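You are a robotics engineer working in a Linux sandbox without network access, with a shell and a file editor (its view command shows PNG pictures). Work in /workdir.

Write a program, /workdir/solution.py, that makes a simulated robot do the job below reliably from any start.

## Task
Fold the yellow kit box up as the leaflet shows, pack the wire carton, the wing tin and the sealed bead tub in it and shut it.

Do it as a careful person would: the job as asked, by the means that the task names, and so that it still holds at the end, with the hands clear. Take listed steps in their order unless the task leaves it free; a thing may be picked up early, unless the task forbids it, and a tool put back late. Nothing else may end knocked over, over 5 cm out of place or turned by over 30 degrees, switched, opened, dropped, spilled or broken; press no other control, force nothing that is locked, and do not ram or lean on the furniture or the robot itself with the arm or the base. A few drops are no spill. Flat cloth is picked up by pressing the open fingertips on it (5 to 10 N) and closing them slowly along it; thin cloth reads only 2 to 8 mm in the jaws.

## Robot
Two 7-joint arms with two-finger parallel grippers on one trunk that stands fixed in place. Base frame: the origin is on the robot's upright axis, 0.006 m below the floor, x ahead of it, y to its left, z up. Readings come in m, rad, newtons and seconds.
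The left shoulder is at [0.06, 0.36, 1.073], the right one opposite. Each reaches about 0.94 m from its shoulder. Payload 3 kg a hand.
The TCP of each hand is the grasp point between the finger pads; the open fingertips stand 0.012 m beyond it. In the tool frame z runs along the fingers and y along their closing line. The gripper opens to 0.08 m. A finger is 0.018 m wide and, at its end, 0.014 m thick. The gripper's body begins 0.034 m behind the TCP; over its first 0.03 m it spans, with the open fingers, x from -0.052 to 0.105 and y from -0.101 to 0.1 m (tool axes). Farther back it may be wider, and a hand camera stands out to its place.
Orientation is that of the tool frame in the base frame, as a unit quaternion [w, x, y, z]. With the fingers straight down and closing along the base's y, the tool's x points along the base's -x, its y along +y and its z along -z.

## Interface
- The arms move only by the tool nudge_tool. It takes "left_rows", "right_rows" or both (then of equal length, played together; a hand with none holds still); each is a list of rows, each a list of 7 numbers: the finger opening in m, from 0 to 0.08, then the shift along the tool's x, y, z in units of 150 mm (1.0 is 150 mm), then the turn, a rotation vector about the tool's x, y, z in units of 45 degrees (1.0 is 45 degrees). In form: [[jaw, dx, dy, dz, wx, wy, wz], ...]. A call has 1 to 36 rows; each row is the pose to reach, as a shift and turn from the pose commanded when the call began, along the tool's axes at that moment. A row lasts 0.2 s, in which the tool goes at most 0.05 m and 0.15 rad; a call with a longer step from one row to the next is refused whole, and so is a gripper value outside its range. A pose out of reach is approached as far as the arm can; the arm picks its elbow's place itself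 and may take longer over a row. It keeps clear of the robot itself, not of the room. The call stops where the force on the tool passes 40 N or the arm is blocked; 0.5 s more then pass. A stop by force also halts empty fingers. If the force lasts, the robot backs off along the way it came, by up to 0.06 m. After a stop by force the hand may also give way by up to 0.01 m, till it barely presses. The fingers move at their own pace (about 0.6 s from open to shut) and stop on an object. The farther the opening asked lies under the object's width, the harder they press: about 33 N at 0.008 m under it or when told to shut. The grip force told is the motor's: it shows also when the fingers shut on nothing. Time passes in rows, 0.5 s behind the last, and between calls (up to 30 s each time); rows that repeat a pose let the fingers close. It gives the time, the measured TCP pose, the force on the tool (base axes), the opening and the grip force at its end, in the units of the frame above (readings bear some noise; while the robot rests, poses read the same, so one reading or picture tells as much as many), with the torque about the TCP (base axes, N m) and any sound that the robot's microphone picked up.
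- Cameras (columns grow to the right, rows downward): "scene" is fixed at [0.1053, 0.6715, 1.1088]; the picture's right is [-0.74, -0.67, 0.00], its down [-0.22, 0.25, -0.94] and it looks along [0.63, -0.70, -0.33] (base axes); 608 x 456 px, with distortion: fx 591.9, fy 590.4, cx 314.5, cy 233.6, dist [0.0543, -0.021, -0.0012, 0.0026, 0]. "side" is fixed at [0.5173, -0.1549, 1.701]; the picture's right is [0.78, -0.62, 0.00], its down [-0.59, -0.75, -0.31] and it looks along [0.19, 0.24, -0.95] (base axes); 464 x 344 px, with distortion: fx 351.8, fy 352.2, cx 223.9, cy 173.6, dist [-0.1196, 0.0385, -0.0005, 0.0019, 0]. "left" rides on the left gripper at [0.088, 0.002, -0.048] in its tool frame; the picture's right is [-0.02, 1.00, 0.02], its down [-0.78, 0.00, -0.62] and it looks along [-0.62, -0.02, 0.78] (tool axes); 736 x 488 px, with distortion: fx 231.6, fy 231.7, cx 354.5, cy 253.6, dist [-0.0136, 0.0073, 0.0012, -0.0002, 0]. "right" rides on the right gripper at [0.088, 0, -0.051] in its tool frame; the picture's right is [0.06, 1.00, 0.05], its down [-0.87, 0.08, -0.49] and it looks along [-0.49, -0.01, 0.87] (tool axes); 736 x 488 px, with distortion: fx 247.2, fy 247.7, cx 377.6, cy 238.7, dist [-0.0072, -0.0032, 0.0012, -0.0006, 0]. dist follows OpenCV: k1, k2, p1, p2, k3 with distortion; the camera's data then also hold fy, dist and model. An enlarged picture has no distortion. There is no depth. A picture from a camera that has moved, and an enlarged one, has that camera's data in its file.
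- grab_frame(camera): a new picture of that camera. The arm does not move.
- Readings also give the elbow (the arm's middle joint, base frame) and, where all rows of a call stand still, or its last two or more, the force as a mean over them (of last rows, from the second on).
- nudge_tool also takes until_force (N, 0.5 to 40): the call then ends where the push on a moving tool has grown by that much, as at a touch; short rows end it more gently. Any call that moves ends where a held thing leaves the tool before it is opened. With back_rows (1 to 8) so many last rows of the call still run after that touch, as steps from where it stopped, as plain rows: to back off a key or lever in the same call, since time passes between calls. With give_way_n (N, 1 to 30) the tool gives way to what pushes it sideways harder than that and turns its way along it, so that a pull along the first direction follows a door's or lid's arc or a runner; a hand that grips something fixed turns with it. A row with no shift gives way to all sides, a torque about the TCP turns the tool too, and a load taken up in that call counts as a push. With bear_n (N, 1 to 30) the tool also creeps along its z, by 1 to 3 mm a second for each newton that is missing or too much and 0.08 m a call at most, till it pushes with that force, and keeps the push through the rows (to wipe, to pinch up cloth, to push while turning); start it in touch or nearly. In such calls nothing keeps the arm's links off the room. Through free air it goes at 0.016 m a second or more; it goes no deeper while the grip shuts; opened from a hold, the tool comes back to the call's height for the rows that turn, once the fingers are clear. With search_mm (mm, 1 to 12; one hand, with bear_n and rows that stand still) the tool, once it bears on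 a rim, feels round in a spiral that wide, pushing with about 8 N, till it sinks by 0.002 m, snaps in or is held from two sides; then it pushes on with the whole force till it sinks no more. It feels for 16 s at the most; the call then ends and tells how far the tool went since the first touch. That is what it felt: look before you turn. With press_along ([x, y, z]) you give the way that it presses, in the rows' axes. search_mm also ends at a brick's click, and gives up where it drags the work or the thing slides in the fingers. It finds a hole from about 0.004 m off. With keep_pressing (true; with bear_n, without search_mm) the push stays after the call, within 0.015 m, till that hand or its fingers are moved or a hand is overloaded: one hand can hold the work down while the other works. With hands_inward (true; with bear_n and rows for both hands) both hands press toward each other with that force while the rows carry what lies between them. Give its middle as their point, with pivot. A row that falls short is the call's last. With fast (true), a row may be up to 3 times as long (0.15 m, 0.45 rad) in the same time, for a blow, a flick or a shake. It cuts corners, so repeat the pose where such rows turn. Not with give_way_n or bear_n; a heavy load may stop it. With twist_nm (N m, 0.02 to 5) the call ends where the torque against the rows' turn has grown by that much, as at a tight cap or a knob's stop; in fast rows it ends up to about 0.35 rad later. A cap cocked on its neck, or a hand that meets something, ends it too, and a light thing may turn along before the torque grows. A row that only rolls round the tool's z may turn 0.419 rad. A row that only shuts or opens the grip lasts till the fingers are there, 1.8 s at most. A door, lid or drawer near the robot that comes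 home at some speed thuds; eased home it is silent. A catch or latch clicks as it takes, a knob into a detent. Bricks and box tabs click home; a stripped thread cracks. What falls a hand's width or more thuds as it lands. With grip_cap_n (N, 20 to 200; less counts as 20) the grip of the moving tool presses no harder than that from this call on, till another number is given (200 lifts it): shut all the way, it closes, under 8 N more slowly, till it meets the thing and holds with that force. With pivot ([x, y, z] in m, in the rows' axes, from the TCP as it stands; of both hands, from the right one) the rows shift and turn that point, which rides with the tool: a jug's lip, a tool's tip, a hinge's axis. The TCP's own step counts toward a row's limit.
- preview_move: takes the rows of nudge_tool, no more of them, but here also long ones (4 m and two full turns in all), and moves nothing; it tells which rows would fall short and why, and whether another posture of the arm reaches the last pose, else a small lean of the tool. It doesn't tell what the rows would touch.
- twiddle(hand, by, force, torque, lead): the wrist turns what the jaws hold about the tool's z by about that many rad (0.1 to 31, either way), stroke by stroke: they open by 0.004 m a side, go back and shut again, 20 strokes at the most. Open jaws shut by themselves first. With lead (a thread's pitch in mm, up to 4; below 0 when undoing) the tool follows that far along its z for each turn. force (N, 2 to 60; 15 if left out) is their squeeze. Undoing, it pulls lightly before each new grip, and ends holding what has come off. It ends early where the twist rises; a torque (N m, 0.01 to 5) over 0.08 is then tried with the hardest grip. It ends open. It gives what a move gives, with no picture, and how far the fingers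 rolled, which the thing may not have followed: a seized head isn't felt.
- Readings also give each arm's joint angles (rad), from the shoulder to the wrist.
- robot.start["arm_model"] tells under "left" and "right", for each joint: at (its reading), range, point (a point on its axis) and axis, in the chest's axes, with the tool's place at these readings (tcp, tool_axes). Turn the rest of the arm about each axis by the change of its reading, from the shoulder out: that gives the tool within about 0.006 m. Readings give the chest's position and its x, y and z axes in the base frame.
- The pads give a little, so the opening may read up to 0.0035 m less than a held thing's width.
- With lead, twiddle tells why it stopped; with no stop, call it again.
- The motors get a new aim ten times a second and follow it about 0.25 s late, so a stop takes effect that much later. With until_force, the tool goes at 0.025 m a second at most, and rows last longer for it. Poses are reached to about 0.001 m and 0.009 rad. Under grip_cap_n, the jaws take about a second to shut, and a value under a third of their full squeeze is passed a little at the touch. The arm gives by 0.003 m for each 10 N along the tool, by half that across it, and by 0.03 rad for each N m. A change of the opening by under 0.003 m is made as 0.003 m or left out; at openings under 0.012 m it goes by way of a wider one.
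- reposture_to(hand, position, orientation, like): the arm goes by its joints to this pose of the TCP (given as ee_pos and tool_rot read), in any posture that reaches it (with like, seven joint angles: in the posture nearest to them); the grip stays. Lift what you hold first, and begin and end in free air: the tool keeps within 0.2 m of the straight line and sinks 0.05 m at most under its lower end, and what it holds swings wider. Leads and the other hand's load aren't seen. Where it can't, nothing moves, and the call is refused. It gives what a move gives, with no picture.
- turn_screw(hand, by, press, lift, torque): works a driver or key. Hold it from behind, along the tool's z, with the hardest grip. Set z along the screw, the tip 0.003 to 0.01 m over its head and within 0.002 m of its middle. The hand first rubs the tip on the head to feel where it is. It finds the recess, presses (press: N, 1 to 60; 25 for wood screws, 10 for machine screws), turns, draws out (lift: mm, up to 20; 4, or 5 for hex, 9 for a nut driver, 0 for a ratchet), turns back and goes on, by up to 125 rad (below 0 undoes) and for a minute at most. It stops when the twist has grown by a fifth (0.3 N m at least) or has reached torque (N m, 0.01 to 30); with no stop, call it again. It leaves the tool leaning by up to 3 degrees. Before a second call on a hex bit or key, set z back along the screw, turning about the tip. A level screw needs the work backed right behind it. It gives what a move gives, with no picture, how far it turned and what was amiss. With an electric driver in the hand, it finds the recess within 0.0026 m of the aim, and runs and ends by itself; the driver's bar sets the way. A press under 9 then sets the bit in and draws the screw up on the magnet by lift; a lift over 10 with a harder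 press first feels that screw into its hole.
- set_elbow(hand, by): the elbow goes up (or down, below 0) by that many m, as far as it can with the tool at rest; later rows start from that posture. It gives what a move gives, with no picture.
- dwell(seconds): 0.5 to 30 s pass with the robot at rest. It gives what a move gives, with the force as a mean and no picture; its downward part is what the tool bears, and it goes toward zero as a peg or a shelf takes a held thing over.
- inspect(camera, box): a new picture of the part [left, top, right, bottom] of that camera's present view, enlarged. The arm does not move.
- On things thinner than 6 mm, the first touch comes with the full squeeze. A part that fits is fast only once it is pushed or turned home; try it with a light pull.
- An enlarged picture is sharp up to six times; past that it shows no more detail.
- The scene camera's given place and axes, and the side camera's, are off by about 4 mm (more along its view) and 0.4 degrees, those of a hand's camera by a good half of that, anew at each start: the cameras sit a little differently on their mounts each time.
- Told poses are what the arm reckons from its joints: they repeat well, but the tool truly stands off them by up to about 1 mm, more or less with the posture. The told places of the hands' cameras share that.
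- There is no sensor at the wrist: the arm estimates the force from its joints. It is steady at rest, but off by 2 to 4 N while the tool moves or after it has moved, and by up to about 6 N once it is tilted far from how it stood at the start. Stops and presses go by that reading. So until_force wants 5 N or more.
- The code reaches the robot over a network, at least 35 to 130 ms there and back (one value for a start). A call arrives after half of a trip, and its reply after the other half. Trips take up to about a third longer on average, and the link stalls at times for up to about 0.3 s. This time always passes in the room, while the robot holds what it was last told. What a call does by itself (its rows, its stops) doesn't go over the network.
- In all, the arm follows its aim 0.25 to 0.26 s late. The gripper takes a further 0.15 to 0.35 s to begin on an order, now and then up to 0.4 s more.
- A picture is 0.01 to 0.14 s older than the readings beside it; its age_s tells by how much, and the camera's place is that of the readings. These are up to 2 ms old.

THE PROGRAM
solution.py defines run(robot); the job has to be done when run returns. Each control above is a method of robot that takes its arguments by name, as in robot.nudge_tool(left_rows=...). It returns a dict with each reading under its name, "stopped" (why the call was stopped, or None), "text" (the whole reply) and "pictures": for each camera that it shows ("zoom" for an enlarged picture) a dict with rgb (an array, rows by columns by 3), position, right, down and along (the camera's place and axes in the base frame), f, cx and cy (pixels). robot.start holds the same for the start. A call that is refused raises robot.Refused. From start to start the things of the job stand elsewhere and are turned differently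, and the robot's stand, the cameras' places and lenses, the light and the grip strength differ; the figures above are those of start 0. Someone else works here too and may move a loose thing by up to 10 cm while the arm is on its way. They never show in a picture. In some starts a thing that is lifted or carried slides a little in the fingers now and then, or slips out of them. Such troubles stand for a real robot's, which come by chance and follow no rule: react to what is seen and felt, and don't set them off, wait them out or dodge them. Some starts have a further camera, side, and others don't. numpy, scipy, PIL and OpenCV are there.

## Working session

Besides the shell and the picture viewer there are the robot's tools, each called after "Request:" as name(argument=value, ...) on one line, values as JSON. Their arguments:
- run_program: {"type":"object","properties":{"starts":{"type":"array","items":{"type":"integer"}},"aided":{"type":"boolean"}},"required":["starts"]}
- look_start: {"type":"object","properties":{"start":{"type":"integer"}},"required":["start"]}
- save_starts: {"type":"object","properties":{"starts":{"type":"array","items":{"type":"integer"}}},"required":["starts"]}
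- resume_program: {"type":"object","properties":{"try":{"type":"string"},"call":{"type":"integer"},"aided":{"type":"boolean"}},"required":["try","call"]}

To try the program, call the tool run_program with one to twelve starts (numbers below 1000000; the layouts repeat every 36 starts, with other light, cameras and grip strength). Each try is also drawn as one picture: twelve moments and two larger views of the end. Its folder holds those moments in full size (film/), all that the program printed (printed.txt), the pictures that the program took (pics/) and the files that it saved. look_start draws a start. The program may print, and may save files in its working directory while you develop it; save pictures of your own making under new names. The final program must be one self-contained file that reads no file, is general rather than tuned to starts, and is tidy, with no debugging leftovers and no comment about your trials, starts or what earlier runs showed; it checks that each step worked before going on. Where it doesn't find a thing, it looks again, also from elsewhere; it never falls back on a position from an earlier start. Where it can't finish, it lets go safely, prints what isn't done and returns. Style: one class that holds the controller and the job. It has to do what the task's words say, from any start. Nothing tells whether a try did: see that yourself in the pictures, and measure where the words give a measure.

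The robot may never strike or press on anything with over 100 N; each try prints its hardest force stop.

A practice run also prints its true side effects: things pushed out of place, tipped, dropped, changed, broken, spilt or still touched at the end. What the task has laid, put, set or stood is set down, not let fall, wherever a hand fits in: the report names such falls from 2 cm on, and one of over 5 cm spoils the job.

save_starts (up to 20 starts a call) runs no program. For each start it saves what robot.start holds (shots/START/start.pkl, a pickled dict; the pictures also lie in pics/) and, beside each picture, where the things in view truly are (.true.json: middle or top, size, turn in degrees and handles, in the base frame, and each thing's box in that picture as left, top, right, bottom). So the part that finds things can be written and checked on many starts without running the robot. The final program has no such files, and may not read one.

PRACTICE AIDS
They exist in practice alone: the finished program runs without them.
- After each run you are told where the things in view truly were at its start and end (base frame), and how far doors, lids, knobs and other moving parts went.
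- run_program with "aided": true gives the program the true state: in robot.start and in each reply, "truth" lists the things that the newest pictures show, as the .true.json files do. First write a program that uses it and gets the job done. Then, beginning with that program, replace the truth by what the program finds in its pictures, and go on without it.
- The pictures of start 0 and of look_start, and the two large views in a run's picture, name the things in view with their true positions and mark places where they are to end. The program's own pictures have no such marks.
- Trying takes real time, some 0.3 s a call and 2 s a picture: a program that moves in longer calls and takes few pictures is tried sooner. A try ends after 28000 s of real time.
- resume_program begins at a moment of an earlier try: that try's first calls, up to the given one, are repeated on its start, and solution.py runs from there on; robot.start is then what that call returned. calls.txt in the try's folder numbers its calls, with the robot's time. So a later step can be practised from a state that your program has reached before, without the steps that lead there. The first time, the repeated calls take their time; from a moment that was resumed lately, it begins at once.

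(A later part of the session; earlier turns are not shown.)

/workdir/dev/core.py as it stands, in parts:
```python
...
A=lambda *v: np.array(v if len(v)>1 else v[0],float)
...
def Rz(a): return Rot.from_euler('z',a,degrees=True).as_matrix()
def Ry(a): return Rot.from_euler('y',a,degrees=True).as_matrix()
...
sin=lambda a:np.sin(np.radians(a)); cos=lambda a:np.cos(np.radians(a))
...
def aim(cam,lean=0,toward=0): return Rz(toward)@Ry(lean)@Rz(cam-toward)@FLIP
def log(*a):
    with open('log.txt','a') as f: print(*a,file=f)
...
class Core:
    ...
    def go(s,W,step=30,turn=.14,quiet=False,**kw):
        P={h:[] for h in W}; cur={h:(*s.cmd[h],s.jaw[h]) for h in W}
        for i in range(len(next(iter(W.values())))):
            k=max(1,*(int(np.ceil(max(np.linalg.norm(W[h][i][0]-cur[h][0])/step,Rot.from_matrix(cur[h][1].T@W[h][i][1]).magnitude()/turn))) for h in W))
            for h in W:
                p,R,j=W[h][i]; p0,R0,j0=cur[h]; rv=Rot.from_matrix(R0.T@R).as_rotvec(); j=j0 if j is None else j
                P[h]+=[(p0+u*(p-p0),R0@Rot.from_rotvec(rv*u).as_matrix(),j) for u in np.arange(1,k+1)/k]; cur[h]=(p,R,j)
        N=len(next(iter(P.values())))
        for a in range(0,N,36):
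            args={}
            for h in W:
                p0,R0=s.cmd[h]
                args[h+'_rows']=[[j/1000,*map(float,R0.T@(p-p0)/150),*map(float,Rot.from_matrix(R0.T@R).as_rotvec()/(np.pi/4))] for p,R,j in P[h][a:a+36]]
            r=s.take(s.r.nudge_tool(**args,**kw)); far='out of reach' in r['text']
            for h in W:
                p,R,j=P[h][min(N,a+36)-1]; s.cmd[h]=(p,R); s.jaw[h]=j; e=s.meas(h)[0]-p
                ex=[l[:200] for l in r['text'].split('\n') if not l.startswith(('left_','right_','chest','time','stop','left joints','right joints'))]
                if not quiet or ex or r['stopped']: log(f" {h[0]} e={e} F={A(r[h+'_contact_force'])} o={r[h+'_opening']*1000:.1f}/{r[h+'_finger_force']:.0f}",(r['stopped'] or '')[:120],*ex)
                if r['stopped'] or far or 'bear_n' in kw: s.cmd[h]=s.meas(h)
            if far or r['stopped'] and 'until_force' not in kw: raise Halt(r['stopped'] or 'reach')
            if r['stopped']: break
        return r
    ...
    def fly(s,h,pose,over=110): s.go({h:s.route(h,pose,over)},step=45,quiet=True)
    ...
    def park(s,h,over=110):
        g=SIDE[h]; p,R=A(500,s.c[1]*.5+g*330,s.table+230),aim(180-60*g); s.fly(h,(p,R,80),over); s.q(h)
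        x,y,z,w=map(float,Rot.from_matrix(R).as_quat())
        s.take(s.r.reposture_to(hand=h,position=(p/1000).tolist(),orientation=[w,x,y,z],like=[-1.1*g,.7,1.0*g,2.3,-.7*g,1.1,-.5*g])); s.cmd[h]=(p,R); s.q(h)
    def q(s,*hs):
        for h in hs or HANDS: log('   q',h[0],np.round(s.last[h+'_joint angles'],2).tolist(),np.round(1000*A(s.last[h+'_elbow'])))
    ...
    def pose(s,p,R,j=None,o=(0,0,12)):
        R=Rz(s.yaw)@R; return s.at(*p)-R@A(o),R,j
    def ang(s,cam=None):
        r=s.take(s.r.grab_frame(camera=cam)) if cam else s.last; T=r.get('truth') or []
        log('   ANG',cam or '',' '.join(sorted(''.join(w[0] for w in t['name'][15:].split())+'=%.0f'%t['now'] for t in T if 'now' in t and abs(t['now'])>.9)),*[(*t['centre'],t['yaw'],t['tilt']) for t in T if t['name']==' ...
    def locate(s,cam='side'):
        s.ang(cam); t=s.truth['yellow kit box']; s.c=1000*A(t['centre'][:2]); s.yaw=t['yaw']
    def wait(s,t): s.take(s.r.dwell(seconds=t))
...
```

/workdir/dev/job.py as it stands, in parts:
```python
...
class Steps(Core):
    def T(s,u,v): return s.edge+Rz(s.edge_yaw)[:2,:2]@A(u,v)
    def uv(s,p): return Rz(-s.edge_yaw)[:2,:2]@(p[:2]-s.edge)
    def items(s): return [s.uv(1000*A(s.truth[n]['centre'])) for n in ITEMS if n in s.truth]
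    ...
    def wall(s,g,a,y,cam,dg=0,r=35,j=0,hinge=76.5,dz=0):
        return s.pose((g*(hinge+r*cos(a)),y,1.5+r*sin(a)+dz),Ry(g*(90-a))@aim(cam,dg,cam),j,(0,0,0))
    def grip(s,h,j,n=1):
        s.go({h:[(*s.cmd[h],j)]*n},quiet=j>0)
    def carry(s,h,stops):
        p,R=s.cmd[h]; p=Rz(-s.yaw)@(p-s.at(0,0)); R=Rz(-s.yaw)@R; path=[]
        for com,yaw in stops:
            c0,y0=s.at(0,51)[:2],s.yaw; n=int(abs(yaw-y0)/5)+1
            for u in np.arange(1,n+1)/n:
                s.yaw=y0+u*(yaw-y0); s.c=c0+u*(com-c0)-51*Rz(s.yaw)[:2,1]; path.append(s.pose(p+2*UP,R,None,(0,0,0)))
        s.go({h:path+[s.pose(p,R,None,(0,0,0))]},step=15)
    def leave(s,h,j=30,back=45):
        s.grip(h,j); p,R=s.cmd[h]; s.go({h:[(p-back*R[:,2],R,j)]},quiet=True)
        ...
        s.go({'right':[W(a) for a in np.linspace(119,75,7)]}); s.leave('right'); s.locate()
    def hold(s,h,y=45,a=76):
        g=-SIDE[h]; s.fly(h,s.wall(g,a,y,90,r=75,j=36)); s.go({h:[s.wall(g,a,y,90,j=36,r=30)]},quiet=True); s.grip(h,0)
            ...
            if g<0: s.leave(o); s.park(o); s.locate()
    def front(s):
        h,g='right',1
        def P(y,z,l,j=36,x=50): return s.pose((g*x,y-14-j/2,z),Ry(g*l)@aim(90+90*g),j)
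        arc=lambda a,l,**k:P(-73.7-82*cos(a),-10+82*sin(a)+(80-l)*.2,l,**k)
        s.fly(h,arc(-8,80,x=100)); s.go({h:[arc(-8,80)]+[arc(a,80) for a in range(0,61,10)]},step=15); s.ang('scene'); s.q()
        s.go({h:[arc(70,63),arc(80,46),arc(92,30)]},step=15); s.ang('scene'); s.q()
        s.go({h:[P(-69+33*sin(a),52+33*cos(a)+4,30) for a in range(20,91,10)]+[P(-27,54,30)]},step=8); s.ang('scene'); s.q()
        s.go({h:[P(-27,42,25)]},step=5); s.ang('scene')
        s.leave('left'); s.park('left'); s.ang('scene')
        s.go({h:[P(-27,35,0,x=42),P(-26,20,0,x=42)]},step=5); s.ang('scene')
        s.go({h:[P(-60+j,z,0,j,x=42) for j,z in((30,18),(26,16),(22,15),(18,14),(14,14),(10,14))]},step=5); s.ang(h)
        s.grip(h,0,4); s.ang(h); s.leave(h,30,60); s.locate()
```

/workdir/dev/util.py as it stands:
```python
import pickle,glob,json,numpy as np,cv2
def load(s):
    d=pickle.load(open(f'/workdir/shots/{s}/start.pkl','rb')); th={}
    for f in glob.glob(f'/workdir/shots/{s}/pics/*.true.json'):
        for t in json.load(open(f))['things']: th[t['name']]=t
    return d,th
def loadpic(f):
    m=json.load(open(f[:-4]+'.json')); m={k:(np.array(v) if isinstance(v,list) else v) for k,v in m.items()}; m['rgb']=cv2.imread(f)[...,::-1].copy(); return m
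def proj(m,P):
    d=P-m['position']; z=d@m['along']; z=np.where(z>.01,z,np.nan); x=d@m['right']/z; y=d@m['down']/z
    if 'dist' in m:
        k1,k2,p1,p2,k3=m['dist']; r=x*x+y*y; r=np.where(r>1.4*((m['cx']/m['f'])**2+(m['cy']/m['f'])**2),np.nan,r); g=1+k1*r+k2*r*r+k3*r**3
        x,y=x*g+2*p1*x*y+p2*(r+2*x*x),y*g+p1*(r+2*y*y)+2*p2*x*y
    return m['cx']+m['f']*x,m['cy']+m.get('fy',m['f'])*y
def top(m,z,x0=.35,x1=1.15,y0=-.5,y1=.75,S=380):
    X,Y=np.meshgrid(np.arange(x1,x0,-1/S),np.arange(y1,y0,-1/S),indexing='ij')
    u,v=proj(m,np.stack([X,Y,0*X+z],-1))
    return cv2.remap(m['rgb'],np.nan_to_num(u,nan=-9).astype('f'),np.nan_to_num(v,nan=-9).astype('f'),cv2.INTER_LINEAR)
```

View /workdir/pics/m.png

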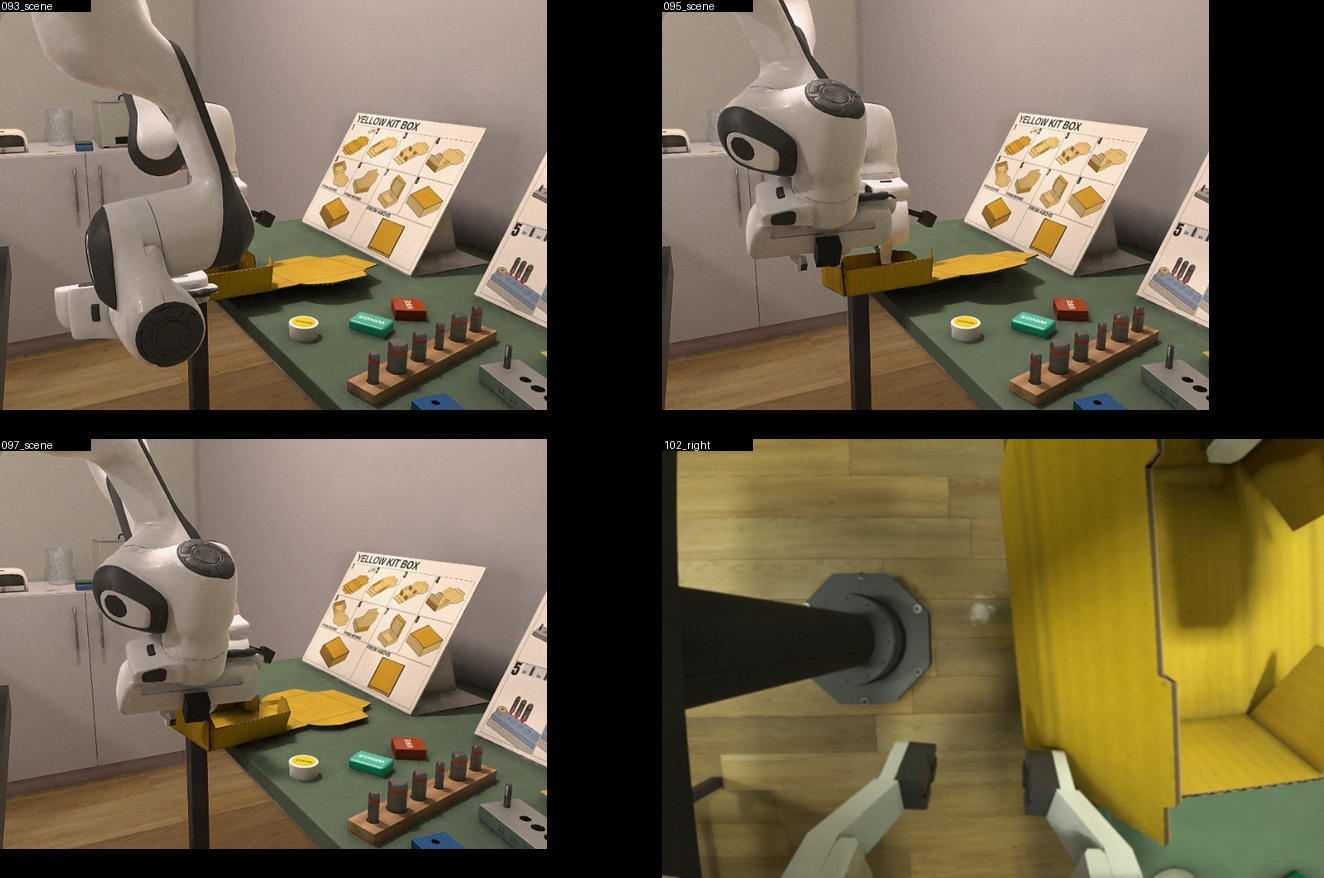

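```bash
cd /workdir
python3 - <<'E'
t=open('dev/job.py').read()
t=t[:t.index('    def front(s):')]+'''    def panel(s,az,hinge,a,y,cam,dg=0,r=35,j=0,dz=0):
        return s.pose(Rz(az)@A(hinge+r*cos(a),y,1.5+r*sin(a)+dz),Rz(az)@Ry(90-a)@aim(cam,dg,cam),j,(0,0,0))
    def raise_front(s):
        h='right'
        W=lambda a,y=60,r=76,**k:s.panel(-90,71.7,a,y,90,75,r,**k)
        s.fly(h,W(0,105,88,j=30)); s.go({h:[W(0,j=30)]}); s.grip(h,0); s.q()
        s.go({h:[W(a) for a in np.linspace(0,104,15)]}); s.ang('scene'); s.wait(10)
        s.go({h:[W(a) for a in np.linspace(104,64,7)]}); s.leave(h); s.ang()
    def front(s):
        h,g='right',1
        def P(y,z,l,j=36,x=45): return s.pose((g*x,y-14-j/2,z),Ry(g*l)@aim(90-90*g),j)
        s.fly(h,P(-140,76,30),130); s.go({h:[P(-110,82,30),P(-85,87,30),P(-69,88,30)]},step=12); s.ang('scene'); s.q()
        s.go({h:[P(-69+33*sin(a),52+33*cos(a)+4,30) for a in range(20,51,10)]},step=8); s.ang('scene')
        s.go({h:[P(-69+33*sin(a),52+33*cos(a)+4,30) for a in range(60,91,10)]+[P(-27,54,30)]},step=8); s.ang('scene'); s.q()
        s.go({h:[P(-27,42,25)]},step=5); s.ang('scene')
        s.leave('left'); s.park('left'); s.ang('scene')
        s.go({h:[P(-27,35,0,x=42),P(-26,20,0,x=42)]},step=5); s.ang('scene')
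        s.go({h:[P(-60+j,z,0,j,x=42) for j,z in((30,18),(26,16),(22,15),(18,14),(14,14),(10,14))]},step=5); s.ang(h)
        s.grip(h,0,4); s.ang(h); s.leave(h,30,60); s.locate()
'''
open('dev/job.py','w').write(t)
E
dev/B "s.raise_front(); s.front()"
```

```text
(no output)
```

Request:
resume_program(try="029_start16", call=66, aided=true)

```text
start 16: the program ran to its end; ended at 194 s after 6 calls; force stops 0; side effects: kit box left side is still touched; picture: runs/030_start16/film.png
truly, at the start (base frame, m): yellow kit box middle [0.682, 0.075, 0.747], turned -1.0 degrees; wire carton middle [0.741, -0.137, 0.754], turned 63.0 degrees; yellow kit box inside top [0.682, 0.077, 0.749], turned -1.0 degrees; wing tin middle [0.661, -0.159, 0.754], turned 122.0 degrees; sealed bead tub middle [0.562, -0.139, 0.756], turned 136.0 degrees; round punch middle [0.571, -0.302, 0.774], turned -73.0 degrees; round punch middle [0.612, -0.29, 0.774], turned -73.0 degrees; round punch middle [0.654, -0.277, 0.774], turned -73.0 degrees; yellow kit box left back ear middle [0.585, 0.171, 0.747], turned to 0.0 degrees (shut 90.0, open 0.0); yellow kit box left lid wing middle [0.597, 0.263, 0.747], turned to 0.0 degrees (shut 90.0, open 0.0); round punch middle [0.695, -0.265, 0.774], turned -73.0 degrees; guide plate middle [0.609, -0.454, 0.753], turned -91.0 degrees; punch stand middle [0.674, -0.271, 0.753], turned -73.0 degrees; round punch middle [0.736, -0.253, 0.774], turned -73.0 degrees; cutter die middle [0.721, -0.437, 0.771], turned -97.0 degrees; yellow kit box left side middle [0.582, 0.077, 0.747], turned to -0.0 degrees (shut 90.0, open 0.0)
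truly, at the end (base frame, m): yellow kit box middle [0.487, 0.049, 0.747], turned -90.0 degrees; wire carton middle [0.741, -0.137, 0.754], turned 63.0 degrees; yellow kit box inside top [0.489, 0.049, 0.749], turned -90.0 degrees; wing tin middle [0.661, -0.159, 0.754], turned 122.0 degrees; sealed bead tub middle [0.562, -0.139, 0.756], turned 136.0 degrees; yellow kit box left side middle [0.487, 0.131, 0.769], turned to 75.5 degrees (shut 90.0, open 0.0); yellow kit box left back ear middle [0.564, 0.108, 0.776], turned to 68.9 degrees (shut 90.0, open 0.0); yellow kit box back wall middle [0.581, 0.049, 0.748], turned to -0.6 degrees (shut 90.0, open 0.0); yellow kit box right front ear middle [0.409, -0.011, 0.777], turned to 68.6 degrees (shut 90.0, open 0.0); yellow kit box left front ear middle [0.409, 0.104, 0.775], turned to 70.0 degrees (shut 90.0, open 0.0); yellow kit box inner wall middle [0.342, 0.048, 0.746], turned to -0.0 degrees (shut 90.0, open 0.0); yellow kit box left lid wing middle [0.673, 0.139, 0.748], turned to 0.2 degrees (shut 90.0, open 0.0); yellow kit box wall top middle [0.367, 0.048, 0.746], turned to -0.0 degrees (shut 90.0, open 0.0); yellow kit box right back ear middle [0.564, -0.012, 0.777], turned to 70.2 degrees (shut 90.0, open 0.0); yellow kit box front wall middle [0.393, 0.048, 0.746], turned to 0.0 degrees (shut 90.0, open 0.0); yellow kit box lid middle [0.67, 0.05, 0.747], turned to -0.0 degrees (shut 90.0, open 0.0)
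truly, parts that move: yellow kit box left back ear turns from 90 (shut) to 0 (open) degrees: 0 at the start, 0 to 118.7 on the way, 68.9 at the end; yellow kit box left lid wing turns from 90 (shut) to 0 (open) degrees: 0 at the start, 0 to 0.2 on the way, 0.2 at the end; yellow kit box left side turns from 90 (shut) to 0 (open) degrees: -0 at the start, -0 to 82.6 on the way, 75.5 at the end; yellow kit box right front ear turns from 90 (shut) to 0 (open) degrees: 0.1 at the start, 0.1 to 118 on the way, 68.6 at the end; yellow kit box right side turns from 90 (shut) to 0 (open) degrees: 69.9 at the start, 69.7 to 82.8 on the way, 70.1 at the end; yellow kit box front wall turns from 90 (shut) to 0 (open) degrees: 0.1 at the start, 0 to 0.1 on the way, 0 at the end; yellow kit box wall top turns from 90 (shut) to 0 (open) degrees: -0 at the start, -0 to -0 on the way, -0 at the end; yellow kit box inner wall turns from 90 (shut) to 0 (open) degrees: -0 at the start, -0 to -0 on the way, -0 at the end
```

```bash
cd /workdir && dev/L 100 220 | grep -v '^   q'
```

```text
runs/030_start16 10:21:16
   ANG side lbe=69 lfe=70 ls=76 rbe=70 rfe=69 rs=70 (0.487, 0.049, 0.747, -90.0, 0)
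 r e=[ 12.8   8.6 109.2] F=[-0.3  1.  -1. ] o=29.9/0  right hand out of reach, approached as far as the arm can: row 14 (row 14: joint 5, 7 at its end (1 is at the shoulder); short by 0.003 m and 0.07 rad)
HALT reach
   ANG scene lbe=69 lfe=70 ls=76 rbe=70 rfe=69 (0.487, 0.049, 0.747, -90.0, 1)
   ANG side lbe=69 lfe=70 ls=76 rbe=70 rfe=69 (0.487, 0.049, 0.747, -90.0, 0)
   ANG left lbe=69 lfe=70 ls=76 rbe=70 rfe=69 (0.487, 0.049, 0.747, -90.0, 0)
   ANG right lbe=69 lfe=70 ls=76 rbe=70 rfe=69 (0.487, 0.049, 0.747, -90.0, 0)
```

```bash
cd /workdir && cat dev/kin.py && tail -7 runs/030_start16/log.txt | grep ' q' ; grep ' q r' runs/029_start16/log.txt | tail -6
```

```text
import numpy as np,sys
sys.path.insert(0,'/workdir/dev')
from util import load
exec(open('/workdir/dev/core.py').read().split('class Halt')[0])
class Arm:
    def __init__(s,m,chest):
        s.q0=A(m['at']); s.lo,s.hi=A(m['range']).T; s.P=1000*(A(m['point'])+chest); s.ax=A(m['axis']); s.ax/=np.linalg.norm(s.ax,axis=1)[:,None]; s.tcp=1000*(A(m['tcp'])+chest); s.R=A(m['tool_axes']).T
    def fk(s,q):
        R=np.eye(3); t=np.zeros(3); P=[]; X=[]
        for M,p,a in zip(Rot.from_rotvec(s.ax*(q-s.q0)[:,None]).as_matrix(),s.P,s.ax):
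            P.append(R@p+t); X.append(R@a); t=t+R@(p-M@p); R=R@M
        return R@s.tcp+t,R@s.R,A(P),A(X)
    def ik(s,q,p,R,pull=0,rest=None,n=30):
        for i in range(n):
            t,M,P,X=s.fk(q); e=np.r_[(p-t)/300,Rot.from_matrix(R@M.T).as_rotvec()]
            J=np.c_[np.cross(X,t-P)/300,X].T; Ji=J.T@np.linalg.inv(J@J.T+1e-4*np.eye(6)); d=Ji@e
            if pull: d+=pull*(np.eye(7)-Ji@J)@(rest-q)
            q=np.clip(q+d*min(1,.3/max(1e-9,abs(d).max())),s.lo,s.hi)
            if not pull and abs(e).max()<1e-3: break
        return q,abs(e).max()
d,_=load(16); ARM={h:Arm(d['arm_model'][h],A(d['chest position'])) for h in HANDS}
if __name__=='__main__':
    np.set_printoptions(precision=2)
    a=ARM['left']; print(a.fk(A(0.597, 0.696, -0.255, 1.874, -2.848, -0.574, 1.536))[::2])
    for c,yaw in(((555,118),-11),((520,330),-10),((630,330),-10),((520,120),10),((520,-70),30)):
      for sw in(0,.7,1.2):
        G=lambda u:(A(*c,745)+Rz(yaw)@A(-76.5-35*cos(u),40,35*sin(u)),Rz(yaw)@Ry(u-90)@aim(90))
        q,e=a.ik(A(-sw*.8,.2,sw,2.,0,.8,-1.),*G(122),n=100); out=[]
        for u in range(122,13,-6):
            q,e=a.ik(q,*G(u)); out.append((*q,e))
        o=A(out); print(c,yaw,sw,o[0,:7],o[-1,:7],'min j6 %.2f err %.3f'%(o[:,5].min(),o[:,7].max()),'elb',a.fk(q)[2][3].round(),'wr',a.fk(q)[2][5].round())
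   q l [-0.05, 0.54, 0.44, 2.35, 0.08, 0.22, -2.9] [ 287.  337. 1306.]
   q r [2.18, 0.92, -1.18, 2.92, 2.86, 1.69, -3.65] [ -32.  -94. 1239.]
   q r [1.13, 0.71, -0.53, 1.97, 1.15, 0.63, -1.83] [ 209. -142. 1265.]
   q r [1.32, 0.49, -0.46, 2.34, 1.35, 0.4, -1.92] [ 148. -162. 1317.]
   q r [1.01, 0.54, -0.43, 2.63, 2.19, 1.57, 0.13] [ 211. -186. 1305.]
   q r [1.32, 0.26, -0.47, 2.48, 1.6, 0.44, 0.96] [ 134. -220. 1359.]
   q r [1.24, 0.4, -0.47, 2.39, 1.62, 0.5, 0.92] [ 157. -193. 1336.]
   q r [1.27, 0.41, -0.47, 2.38, 1.56, 0.44, 1.01] [ 154. -185. 1333.]
```

```bash
cd /workdir && python3 - <<'E'
t=open('dev/job.py').read()
t=t.replace("s.panel(-90,71.7,a,y,90,75,r,**k)","s.panel(-90,71.7,a,y,-90,-80,r,**k)").replace("Ry(g*l)@aim(90-90*g),j)\n        s.fly(h,P(-140","Ry(g*l)@aim(90+90*g),j)\n        s.fly(h,P(-140")
open('dev/job.py','w').write(t)
E
dev/B "s.raise_front(); s.front()"
```

```text
(no output)
```

Request:
resume_program(try="029_start16", call=66, aided=true)

```text
start 16: the program ran to its end; ended at 244 s after 37 calls; force stops 0; side effects: kit box inner is still touched; picture: runs/031_start16/film.png
truly, at the start (base frame, m): yellow kit box middle [0.682, 0.075, 0.747], turned -1.0 degrees; wire carton middle [0.741, -0.137, 0.754], turned 63.0 degrees; yellow kit box inside top [0.682, 0.077, 0.749], turned -1.0 degrees; wing tin middle [0.661, -0.159, 0.754], turned 122.0 degrees; sealed bead tub middle [0.562, -0.139, 0.756], turned 136.0 degrees; round punch middle [0.571, -0.302, 0.774], turned -73.0 degrees; round punch middle [0.612, -0.29, 0.774], turned -73.0 degrees; round punch middle [0.654, -0.277, 0.774], turned -73.0 degrees; yellow kit box left back ear middle [0.585, 0.171, 0.747], turned to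 0.0 degrees (shut 90.0, open 0.0); yellow kit box left lid wing middle [0.597, 0.263, 0.747], turned to 0.0 degrees (shut 90.0, open 0.0); round punch middle [0.695, -0.265, 0.774], turned -73.0 degrees; guide plate middle [0.609, -0.454, 0.753], turned -91.0 degrees; punch stand middle [0.674, -0.271, 0.753], turned -73.0 degrees; round punch middle [0.736, -0.253, 0.774], turned -73.0 degrees; cutter die middle [0.721, -0.437, 0.771], turned -97.0 degrees; yellow kit box left side middle [0.582, 0.077, 0.747], turned to -0.0 degrees (shut 90.0, open 0.0)
truly, at the end (base frame, m): yellow kit box middle [0.517, 0.064, 0.748], turned -78.0 degrees; wire carton middle [0.741, -0.137, 0.754], turned 63.0 degrees; yellow kit box inside top [0.518, 0.064, 0.75], turned -78.0 degrees; wing tin middle [0.661, -0.159, 0.754], turned 122.0 degrees; sealed bead tub middle [0.562, -0.139, 0.756], turned 136.0 degrees; yellow kit box inner wall middle [0.436, 0.047, 0.809], turned to 30.8 degrees (shut 90.0, open 0.0); yellow kit box wall top middle [0.426, 0.045, 0.786], turned to 25.6 degrees (shut 90.0, open 0.0); yellow kit box right front ear middle [0.455, -0.008, 0.774], turned to 80.3 degrees (shut 90.0, open 0.0); yellow kit box front wall middle [0.436, 0.047, 0.762], turned to 67.1 degrees (shut 90.0, open 0.0); yellow kit box left front ear middle [0.431, 0.104, 0.772], turned to 80.9 degrees (shut 90.0, open 0.0); yellow kit box right side middle [0.533, -0.018, 0.771], turned to 70.3 degrees (shut 90.0, open 0.0); yellow kit box left side middle [0.497, 0.145, 0.769], turned to 71.9 degrees (shut 90.0, open 0.0); yellow kit box right back ear middle [0.608, 0.019, 0.784], turned to 56.6 degrees (shut 90.0, open 0.0); yellow kit box left back ear middle [0.577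, 0.14, 0.782], turned to 68.9 degrees (shut 90.0, open 0.0); yellow kit box back wall middle [0.608, 0.084, 0.755], turned to -1.6 degrees (shut 90.0, open 0.0); yellow kit box lid middle [0.695, 0.103, 0.759], turned to -1.2 degrees (shut 90.0, open 0.0)
truly, parts that move: yellow kit box left back ear turns from 90 (shut) to 0 (open) degrees: 0 at the start, 0 to 68.9 on the way, 68.9 at the end; yellow kit box left lid wing turns from 90 (shut) to 0 (open) degrees: 0 at the start, 0 to 0.2 on the way, 0.2 at the end; yellow kit box left side turns from 90 (shut) to 0 (open) degrees: -0 at the start, -0 to 79.8 on the way, 71.9 at the end; yellow kit box right front ear turns from 90 (shut) to 0 (open) degrees: 68.6 at the start, 68.6 to 123.2 on the way, 80.3 at the end; yellow kit box front wall turns from 90 (shut) to 0 (open) degrees: 0 at the start, 0 to 96.6 on the way, 67.1 at the end; yellow kit box wall top turns from 90 (shut) to 0 (open) degrees: -0 at the start, -0.3 to 39.9 on the way, 25.6 at the end; yellow kit box back wall turns from 90 (shut) to 0 (open) degrees: -0.6 at the start, -1.7 to -0.4 on the way, -1.6 at the end; yellow kit box inner wall turns from 90 (shut) to 0 (open) degrees: -0 at the start, -0.6 to 49.5 on the way, 30.8 at the end
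```

```bash
cd /workdir && dev/L 100 220 | grep -v '^   q l'
```

```text
runs/031_start16 10:23:33
   ANG side lbe=69 lfe=70 ls=76 rbe=70 rfe=69 rs=70 (0.487, 0.049, 0.747, -90.0, 0)
 r e=[-0.1  0.7  0.4] F=[ 0.3  1.6 -1.4] o=29.9/0 
 r e=[0.7 0.4 0.6] F=[ 0.6  1.8 -1.3] o=2.7/42 
   q r [0.91, 0.86, -0.28, 2.54, 2.45, 1.89, -1.56] [ 256. -144. 1219.]
 r e=[-0.9 -0.2  0.7] F=[-5.9 -0.7  2.1] o=2.7/42 
   ANG scene fw=96 iw=2 lbe=69 lfe=121 ls=76 rbe=70 rfe=105 rs=65 wt=7 (0.491, 0.049, 0.747, -89.0, 1)
 r e=[0.3 0.3 0.1] F=[-1.   2.1 -1.7] o=2.7/42 
   ANG  fw=54 lbe=69 lfe=78 ls=76 rbe=70 rfe=70 rs=64 (0.488, 0.049, 0.747, -90.0, 0)
 r e=[ 0.2 -0.1 -0.1] F=[-1.9 -0.8 -0.6] o=35.7/0 
   ANG scene fw=90 iw=2 lbe=69 lfe=90 ls=76 rbe=70 rfe=90 rs=64 wt=3 (0.488, 0.049, 0.747, -89.0, 0)
   q r [1.05, 0.24, -0.19, 2.48, 1.54, 0.37, 0.99] [ 150. -235. 1361.]
 r e=[ 0.6 -0.2  2.6] F=[-3.   0.   3.6] o=35.4/0 
   ANG scene fw=96 iw=13 lbe=69 lfe=116 ls=76 rbe=70 rfe=107 rs=64 wt=22 (0.489, 0.049, 0.747, -89.0, 1)
 r e=[-1.2  0.2  5.8] F=[-9.8 -3.  14.2] o=34.7/0 
   ANG scene fw=95 iw=34 lbe=69 lfe=110 ls=77 rbe=70 rfe=120 rs=72 wt=39 (0.492, 0.049, 0.747, -88.0, 2)
   q r [0.99, 0.37, -0.2, 2.36, 1.56, 0.41, 0.92] [ 178. -209. 1338.]
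 r e=[-0.6  0.1  9.9] F=[-10.5  -2.5  23.7] o=34.7/0 
   ANG scene fw=95 iw=41 lbe=69 lfe=112 ls=78 rbe=70 rfe=123 rs=74 wt=37 (0.496, 0.049, 0.746, -87.0, 7)
   ANG scene bw=-2 fw=94 iw=40 l=-1 lbe=69 lfe=111 ls=79 rbe=70 rfe=123 rs=76 wt=40 (0.508, 0.052, 0.749, -84.0, 25)
 r e=[-4.5 -0.6  1.5] F=[-15.1  -3.8   7. ] o=34.0/0 
   ANG scene bw=-2 fw=94 iw=50 lbe=69 lfe=109 ls=80 rbe=68 rfe=123 rs=78 wt=36 (0.509, 0.056, 0.754, -82.0, 50)
 r e=[-0.2 -0.9  0.1] F=[-2.3  0.1  1.8] o=9.9/0 
   ANG right bw=-2 fw=86 iw=41 lbe=69 lfe=92 ls=78 rbe=56 rfe=94 rs=77 wt=35 (0.506, 0.058, 0.752, -83.0, 55)
 r e=[-0.2  0.3  0.4] F=[-1.7 -0.7  2. ] o=0.0/32 
   ANG right bw=-2 fw=85 iw=37 lbe=69 lfe=89 ls=77 rbe=56 rfe=90 rs=76 wt=32 (0.506, 0.06, 0.752, -83.0, 55)
   ANG side bw=-2 fw=67 iw=31 l=-1 lbe=69 lfe=81 ls=72 rbe=57 rfe=80 rs=70 wt=26 (0.517, 0.064, 0.748, -78.0, 5)
   ANG scene bw=-2 fw=67 iw=31 l=-1 lbe=69 lfe=81 ls=72 rbe=57 rfe=80 rs=70 wt=26 (0.517, 0.064, 0.748, -78.0, 5)
   ANG side bw=-2 fw=67 iw=31 l=-1 lbe=69 lfe=81 ls=72 rbe=57 rfe=80 rs=70 wt=26 (0.517, 0.064, 0.748, -78.0, 5)
   ANG left bw=-2 fw=67 iw=31 l=-1 lbe=69 lfe=81 ls=72 rbe=57 rfe=80 rs=70 wt=26 (0.517, 0.064, 0.748, -78.0, 5)
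   ANG right bw=-2 fw=67 iw=31 l=-1 lbe=69 lfe=81 ls=72 rbe=57 rfe=80 rs=70 wt=26 (0.517, 0.064, 0.748, -78.0, 5)
```

```bash
cd /workdir
python3 - <<'E'
t=open('dev/job.py').read()
t=t[:t.index('    def hold(s')]+'''    def hold(s,h,a,y=45):
        g=-SIDE[h]; s.fly(h,s.wall(g,a,y,90,r=75,j=36)); s.go({h:[s.wall(g,a,y,90,j=36,r=30)]},quiet=True); s.grip(h,0)
    def ears(s):
        for g,h in((-1,'left'),(1,'right')):
            o=OTHER[h]; s.hold(o,70 if g<0 else 86)
            Q=lambda a,r=37:s.pose((g*(76.5+r*cos(a)+1.5*sin(a)),0,1.5+r*sin(a)-1.5*cos(a)),Ry(g*26)@aim(90-90*g),0,(-9,0,12))
            s.fly(h,Q(40,45),85); s.go({h:[Q(a) for a in(55,70,85,100,112,124,133,141)]},step=9); s.ang(h); s.wait(15)
            s.go({h:[Q(a) for a in(120,100,80,60)]},quiet=True); s.ang()
            for f in(1,-1):
                P=lambda u,v,z=20:s.pose((g*(77.5-u),f*(68.5+v),z),Ry(g*10)@aim(90-90*g),0)
                s.fly(h,P(-22,50,65),85); s.go({h:[P(-22,50),P(14,48),P(28,34),P(36,18,24),P(38,3,27)]},step=12); s.ang(h); s.q(); s.wait(8)
                s.go({h:[P(38,36,27),P(38,36,60)]},quiet=True); s.ang()
            if g<0: s.leave(o); s.park(o); s.locate()
    def panel(s,az,hinge,a,y,cam,dg=0,r=35,j=0,dz=0):
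        return s.pose(Rz(az)@A(hinge+r*cos(a),y,1.5+r*sin(a)+dz),Rz(az)@Ry(90-a)@aim(cam,dg,cam),j,(0,0,0))
    def raise_front(s):
        h='right'
        W=lambda a,y=60,r=76,**k:s.panel(-90,71.7,a,y,-90,-80,r,**k)
        s.fly(h,W(0,105,88,j=30)); s.go({h:[W(0,j=30)]}); s.grip(h,0); s.q()
        s.go({h:[W(a) for a in np.linspace(0,99,15)]}); s.ang('scene'); s.wait(8)
        s.go({h:[W(a) for a in np.linspace(99,58,7)]}); s.leave(h); s.ang(); s.park(h)
        s.carry('left',[(s.T(95,s.uv(s.c)[1]+45),s.edge_yaw-40)]); s.locate()
    def front(s):
        h,g='right',1
        def P(y,z,l,j=36,x=50): return s.pose((g*x,y-14-j/2,z),Ry(g*l)@aim(90+90*g),j)
        s.fly(h,P(-140,76,25),130); s.go({h:[P(-110,82,25),P(-85,87,25),P(-69,88,25)]},step=12); s.ang('scene'); s.q()
        s.go({h:[P(-69+33*sin(a),52+33*cos(a)+4,25) for a in range(20,51,10)]},step=8); s.ang('scene')
        s.go({h:[P(-69+33*sin(a),52+33*cos(a)+4,25) for a in range(60,91,10)]+[P(-27,54,25)]},step=8); s.ang('scene'); s.q()
        s.go({h:[P(-27,42,25)]},step=5); s.ang('scene')
        s.leave('left'); s.park('left'); s.ang('scene')
        s.go({h:[P(-27,35,0,x=42),P(-26,20,0,x=42)]},step=5); s.ang('scene')
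        s.go({h:[P(-60+j,z,0,j,x=42) for j,z in((30,18),(26,16),(22,15),(18,14),(14,14),(10,14))]},step=5); s.ang(h)
        s.grip(h,0,4); s.ang(h); s.leave(h,30,60); s.locate()
'''
open('dev/job.py','w').write(t)
E
dev/B "s.park('left'); s.park('right'); s.ears(); s.raise_front(); s.front()"
```

```text
(no output)
```

Request:
resume_program(try="027_start16", call=30, aided=true)

```text
start 16: the program ran to its end; ended at 300 s after 86 calls; force stops 0; side effects: none; picture: runs/032_start16/film.png
truly, at the start (base frame, m): yellow kit box middle [0.682, 0.075, 0.747], turned -1.0 degrees; wire carton middle [0.741, -0.137, 0.754], turned 63.0 degrees; yellow kit box inside top [0.682, 0.077, 0.749], turned -1.0 degrees; wing tin middle [0.661, -0.159, 0.754], turned 122.0 degrees; sealed bead tub middle [0.562, -0.139, 0.756], turned 136.0 degrees; round punch middle [0.571, -0.302, 0.774], turned -73.0 degrees; round punch middle [0.612, -0.29, 0.774], turned -73.0 degrees; round punch middle [0.654, -0.277, 0.774], turned -73.0 degrees; yellow kit box left back ear middle [0.585, 0.171, 0.747], turned to 0.0 degrees (shut 90.0, open 0.0); yellow kit box left lid wing middle [0.597, 0.263, 0.747], turned to 0.0 degrees (shut 90.0, open 0.0); round punch middle [0.695, -0.265, 0.774], turned -73.0 degrees; guide plate middle [0.609, -0.454, 0.753], turned -91.0 degrees; punch stand middle [0.674, -0.271, 0.753], turned -73.0 degrees; round punch middle [0.736, -0.253, 0.774], turned -73.0 degrees; cutter die middle [0.721, -0.437, 0.771], turned -97.0 degrees; yellow kit box left side middle [0.582, 0.077, 0.747], turned to -0.0 degrees (shut 90.0, open 0.0)
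truly, at the end (base frame, m): yellow kit box middle [0.545, 0.058, 0.747], turned -40.0 degrees; wire carton middle [0.741, -0.137, 0.754], turned 63.0 degrees; yellow kit box inside top [0.546, 0.059, 0.749], turned -40.0 degrees; wing tin middle [0.661, -0.159, 0.754], turned 122.0 degrees; sealed bead tub middle [0.562, -0.139, 0.756], turned 136.0 degrees; yellow kit box wall top middle [0.501, 0.005, 0.793], turned to 75.7 degrees (shut 90.0, open 0.0); yellow kit box inner wall middle [0.504, 0.008, 0.772], turned to 103.1 degrees (shut 90.0, open 0.0); yellow kit box front wall middle [0.499, 0.002, 0.77], turned to 89.6 degrees (shut 90.0, open 0.0); yellow kit box right side middle [0.604, 0.008, 0.77], turned to 88.5 degrees (shut 90.0, open 0.0); yellow kit box left side middle [0.486, 0.107, 0.77], turned to 88.5 degrees (shut 90.0, open 0.0); yellow kit box right back ear middle [0.641, 0.085, 0.77], turned to 56.0 degrees (shut 90.0, open 0.0); yellow kit box left back ear middle [0.554, 0.152, 0.77], turned to 66.6 degrees (shut 90.0, open 0.0); yellow kit box back wall middle [0.606, 0.13, 0.747], turned to -0.1 degrees (shut 90.0, open 0.0); yellow kit box left lid wing middle [0.596, 0.257, 0.747], turned to 0.3 degrees (shut 90.0, open 0.0); yellow kit box lid middle [0.663, 0.198, 0.747], turned to 0.0 degrees (shut 90.0, open 0.0); yellow kit box right lid wing middle [0.733, 0.143, 0.747], turned to 0.2 degrees (shut 90.0, open 0.0)
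truly, parts that move: yellow kit box left back ear turns from 90 (shut) to 0 (open) degrees: 0 at the start, -4.1 to 115.1 on the way, 66.6 at the end; yellow kit box left lid wing turns from 90 (shut) to 0 (open) degrees: 0 at the start, 0 to 0.3 on the way, 0.3 at the end; yellow kit box left side turns from 90 (shut) to 0 (open) degrees: -0 at the start, -0 to 137.4 on the way, 88.5 at the end; yellow kit box right front ear turns from 90 (shut) to 0 (open) degrees: 0.1 at the start, -4.2 to 113.3 on the way, 89.6 at the end; yellow kit box right side turns from 90 (shut) to 0 (open) degrees: 69.9 at the start, 69.8 to 137.6 on the way, 88.5 at the end; yellow kit box front wall turns from 90 (shut) to 0 (open) degrees: 0.1 at the start, -1.8 to 90.8 on the way, 89.6 at the end; yellow kit box wall top turns from 90 (shut) to 0 (open) degrees: -0 at the start, -0.2 to 97.4 on the way, 75.7 at the end; yellow kit box inner wall turns from 90 (shut) to 0 (open) degrees: -0 at the start, -0.3 to 106.6 on the way, 103.1 at the end
```

```bash
cd /workdir && dev/L 100 220 | grep -v '^   q'
```

```text
runs/032_start16 10:30:51
   ANG side ls=71 rs=70 (0.487, 0.049, 0.747, -90.0, 0)
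 r e=[-0.1 -0.  -0.4] F=[-0.9 -1.1  0.9] o=2.7/42 
 l e=[-0.1  0.8  1.4] F=[0.6 5.2 3.1] o=0.0/32 
   ANG left lbe=-2 lfe=-2 ls=137 rs=71 (0.487, 0.047, 0.747, -90.0, 0)
   ANG  lbe=-1 lfe=-1 ls=82 rs=70 (0.487, 0.049, 0.747, -90.0, 0)
 l e=[-0.1 -0.2  0.5] F=[2.8 0.8 0.6] o=0.0/33 
   ANG left lbe=115 lfe=-1 ls=90 rs=70 (0.486, 0.049, 0.747, -90.0, 0)
   ANG  lbe=67 ls=82 rs=70 (0.487, 0.049, 0.747, -90.0, 0)
 l e=[ 0.1  0.  -0.1] F=[ 0.6 -1.9  1.2] o=0.0/33 
   ANG left fw=-2 lbe=67 lfe=116 ls=92 rs=70 (0.487, 0.049, 0.747, -91.0, 1)
   ANG  fw=-2 lbe=67 lfe=67 ls=82 rs=70 (0.487, 0.049, 0.747, -90.0, 0)
   ANG side fw=-2 lbe=67 lfe=67 ls=82 rs=70 (0.487, 0.049, 0.747, -90.0, 1)
 l e=[ 0.   0.2 -0.1] F=[ 1.7  0.  -0.1] o=2.7/42 
 r e=[ 0.2 -1.3  1.6] F=[-1.4 -4.9  4. ] o=0.0/33 
   ANG right fw=-2 lbe=67 lfe=67 ls=86 rbe=-2 rfe=-2 rs=137 (0.487, 0.05, 0.747, -90.0, 0)
   ANG  fw=-2 lbe=67 lfe=67 ls=86 rs=82 (0.487, 0.049, 0.747, -90.0, 0)
 r e=[ 3.3 -2.2  0.1] F=[ 8.6 -3.8 -3.3] o=0.0/33 
   ANG right fw=-2 lbe=67 lfe=67 ls=85 rbe=97 rs=91 (0.483, 0.049, 0.746, -92.0, 2)
   ANG  fw=-2 lbe=67 lfe=67 ls=86 rbe=56 rs=80 (0.487, 0.049, 0.747, -90.0, 0)
 r e=[-0.3  0.2  0.2] F=[-2.4 -1.1  0.2] o=0.0/33 
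   ANG right fw=-2 lbe=67 lfe=67 ls=86 rbe=56 rfe=113 rs=92 (0.488, 0.048, 0.747, -89.0, 0)
   ANG  fw=-2 lbe=67 lfe=67 ls=86 rbe=56 rfe=66 rs=82 (0.487, 0.049, 0.747, -90.0, 0)
 r e=[-0.8  0.5  0.1] F=[-0.5  1.5 -1.5] o=29.9/0 
 r e=[-0.2  0.1  0.3] F=[ 0.   0.9 -1.3] o=2.7/42 
 r e=[-1.3 -0.5  1.6] F=[-5.5  0.4  2. ] o=2.7/42 
   ANG scene fw=91 iw=2 lbe=67 lfe=90 ls=86 rbe=56 rfe=92 rs=72 wt=7 (0.491, 0.049, 0.747, -89.0, 0)
 r e=[-0.5 -0.1 -0.1] F=[-3.3  0.4 -0.2] o=2.7/42 
   ANG  fw=50 lbe=67 lfe=84 ls=86 rbe=56 rfe=73 rs=72 (0.487, 0.049, 0.747, -90.0, 0)
 l e=[-0.1 -0.3  0.1] F=[1.3 0.5 0.6] o=2.7/42 
   ANG side fw=48 lbe=67 lfe=84 ls=86 rbe=56 rfe=72 rs=72 (0.549, 0.054, 0.747, -40.0, 0)
 r e=[-0.3 -0.1  0. ] F=[-2.6 -2.2  0.3] o=35.7/0 
   ANG scene fw=89 iw=3 lbe=67 lfe=89 ls=86 rbe=56 rfe=89 rs=71 wt=4 (0.55, 0.055, 0.748, -39.0, 0)
 r e=[ 0.3 -0.3  1. ] F=[-2.6 -2.8  3.5] o=35.4/0 
   ANG scene fw=91 iw=13 lbe=67 lfe=91 ls=86 rbe=56 rfe=99 rs=72 wt=30 (0.551, 0.056, 0.747, -39.0, 0)
 r e=[-0.4 -0.8  1.3] F=[-4.6 -2.9  3.6] o=35.4/0 
   ANG scene fw=91 iw=15 lbe=67 lfe=95 ls=87 rbe=56 rfe=102 rs=86 wt=71 (0.552, 0.057, 0.747, -38.0, 0)
 r e=[0.8 0.2 4.4] F=[-3.8 -1.6 10. ] o=35.7/0 
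   ANG scene fw=91 iw=33 lbe=67 lfe=95 ls=88 rbe=56 rfe=90 rs=89 wt=77 (0.552, 0.058, 0.747, -38.0, 0)
   ANG scene fw=89 iw=24 lbe=67 lfe=91 ls=89 rbe=56 rfe=90 rs=89 wt=92 (0.552, 0.058, 0.747, -38.0, 0)
 r e=[0.9 1.  1.7] F=[-0.7  0.7  4.2] o=36.0/1 
   ANG scene fw=88 iw=38 lbe=67 lfe=90 ls=90 rbe=56 rfe=90 rs=90 wt=97 (0.546, 0.057, 0.747, -40.0, 0)
 r e=[1.7 1.7 3.7] F=[0.8 1.  8.2] o=13.9/22 
   ANG right fw=90 iw=97 lbe=67 lfe=90 ls=88 rbe=56 rfe=90 rs=88 wt=73 (0.545, 0.057, 0.747, -40.0, 0)
 r e=[1.  1.2 3.4] F=[-0.6  1.3  7.2] o=9.2/42 
   ANG right fw=90 iw=107 lbe=67 lfe=90 ls=88 rbe=56 rfe=90 rs=88 wt=74 (0.546, 0.058, 0.748, -40.0, 1)
   ANG side fw=90 iw=103 lbe=67 lfe=90 ls=88 rbe=56 rfe=90 rs=88 wt=76 (0.545, 0.058, 0.747, -40.0, 0)
   ANG scene fw=90 iw=103 lbe=67 lfe=90 ls=88 rbe=56 rfe=90 rs=88 wt=76 (0.545, 0.058, 0.747, -40.0, 0)
   ANG side fw=90 iw=103 lbe=67 lfe=90 ls=88 rbe=56 rfe=90 rs=88 wt=76 (0.545, 0.058, 0.747, -40.0, 0)
   ANG left fw=90 iw=103 lbe=67 ls=88 rbe=56 rs=88 wt=76 (0.545, 0.058, 0.747, -40.0, 0)
   ANG right fw=90 iw=103 lbe=67 ls=88 rbe=56 rs=88 wt=76 (0.545, 0.058, 0.747, -40.0, 0)
```

```bash
cd /workdir
cat >> dev/job.py <<'E'
    def crease(s,h,az,hinge,y,cam,top=116,wait=6):
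        W=lambda a,r=28,**k:s.panel(az,hinge,a,y,cam,0,r,**k)
        s.fly(h,W(4,65,j=30,dz=-4)); s.go({h:[W(4,j=30,dz=-2)]},quiet=True); s.grip(h,0); s.q(h)
        s.go({h:[W(a) for a in np.linspace(4,top,16)]}); s.ang('scene'); s.wait(wait)
        s.go({h:[W(a) for a in np.linspace(top,66,8)]},quiet=True); s.leave(h); s.ang()
    def pinch(s,jobs,j,wait):
        W=lambda r,j,dz:{h:[s.panel(az,hinge,0,y,cam,0,r,j,dz)] for h,(az,hinge,y,cam) in jobs.items()}
        for h,p in W(40,28,10).items(): s.fly(h,p[0],70)
        s.go(W(12,28,10),step=6); s.ang(); s.go(W(-22,28,11),step=6); s.ang('scene')
        for k in np.arange(24,j-1,-4): s.go(W(-22,k,k/2-2)); s.ang()
        s.wait(wait); s.go(W(-22,28,11),quiet=True); s.go(W(40,28,10),quiet=True); s.ang('scene')
    def flap(s):
        h='right'; P=lambda z,j:s.pose((15,-69,z),aim(180),j); v=s.uv(s.c)[1]+45
        s.fly(h,P(65,34)); s.go({h:[P(16,34)]},quiet=True); s.grip(h,0); log(s.last['text'][-400:],list(s.last))
        s.carry(h,[(s.T(35,v),s.edge_yaw+25)]); s.locate()
        s.crease('left',90,249.7,30,90); s.locate(); s.pinch({'left':(90,249.7,30,90)},12,15); s.park('left')
        s.carry(h,[(s.T(75,v-20),s.edge_yaw+90)]); s.leave(h,34,60); s.park(h); s.locate()
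    def wings(s):
        J={'left':(0,72,195,90),'right':(180,72,-195,-90)}
        for h in J: s.crease(h,*J[h]); s.park(h); s.locate()
        s.pinch(J,16,15)
        for h in J: s.park(h)
        s.locate()
E
sed -i "s/if not l.startswith(('left_'/if 'lick' in l or not l.startswith(('left_'/" dev/core.py
tail -7 runs/032_start16/calls.txt; dev/B "s.flap(); s.wings()"
```

```text
110 298.0 s nudge_tool
111 299.0 s nudge_tool
112 299.1 s grab_frame
113 299.2 s grab_frame
114 299.4 s grab_frame
115 299.5 s grab_frame
116 299.6 s grab_frame
```

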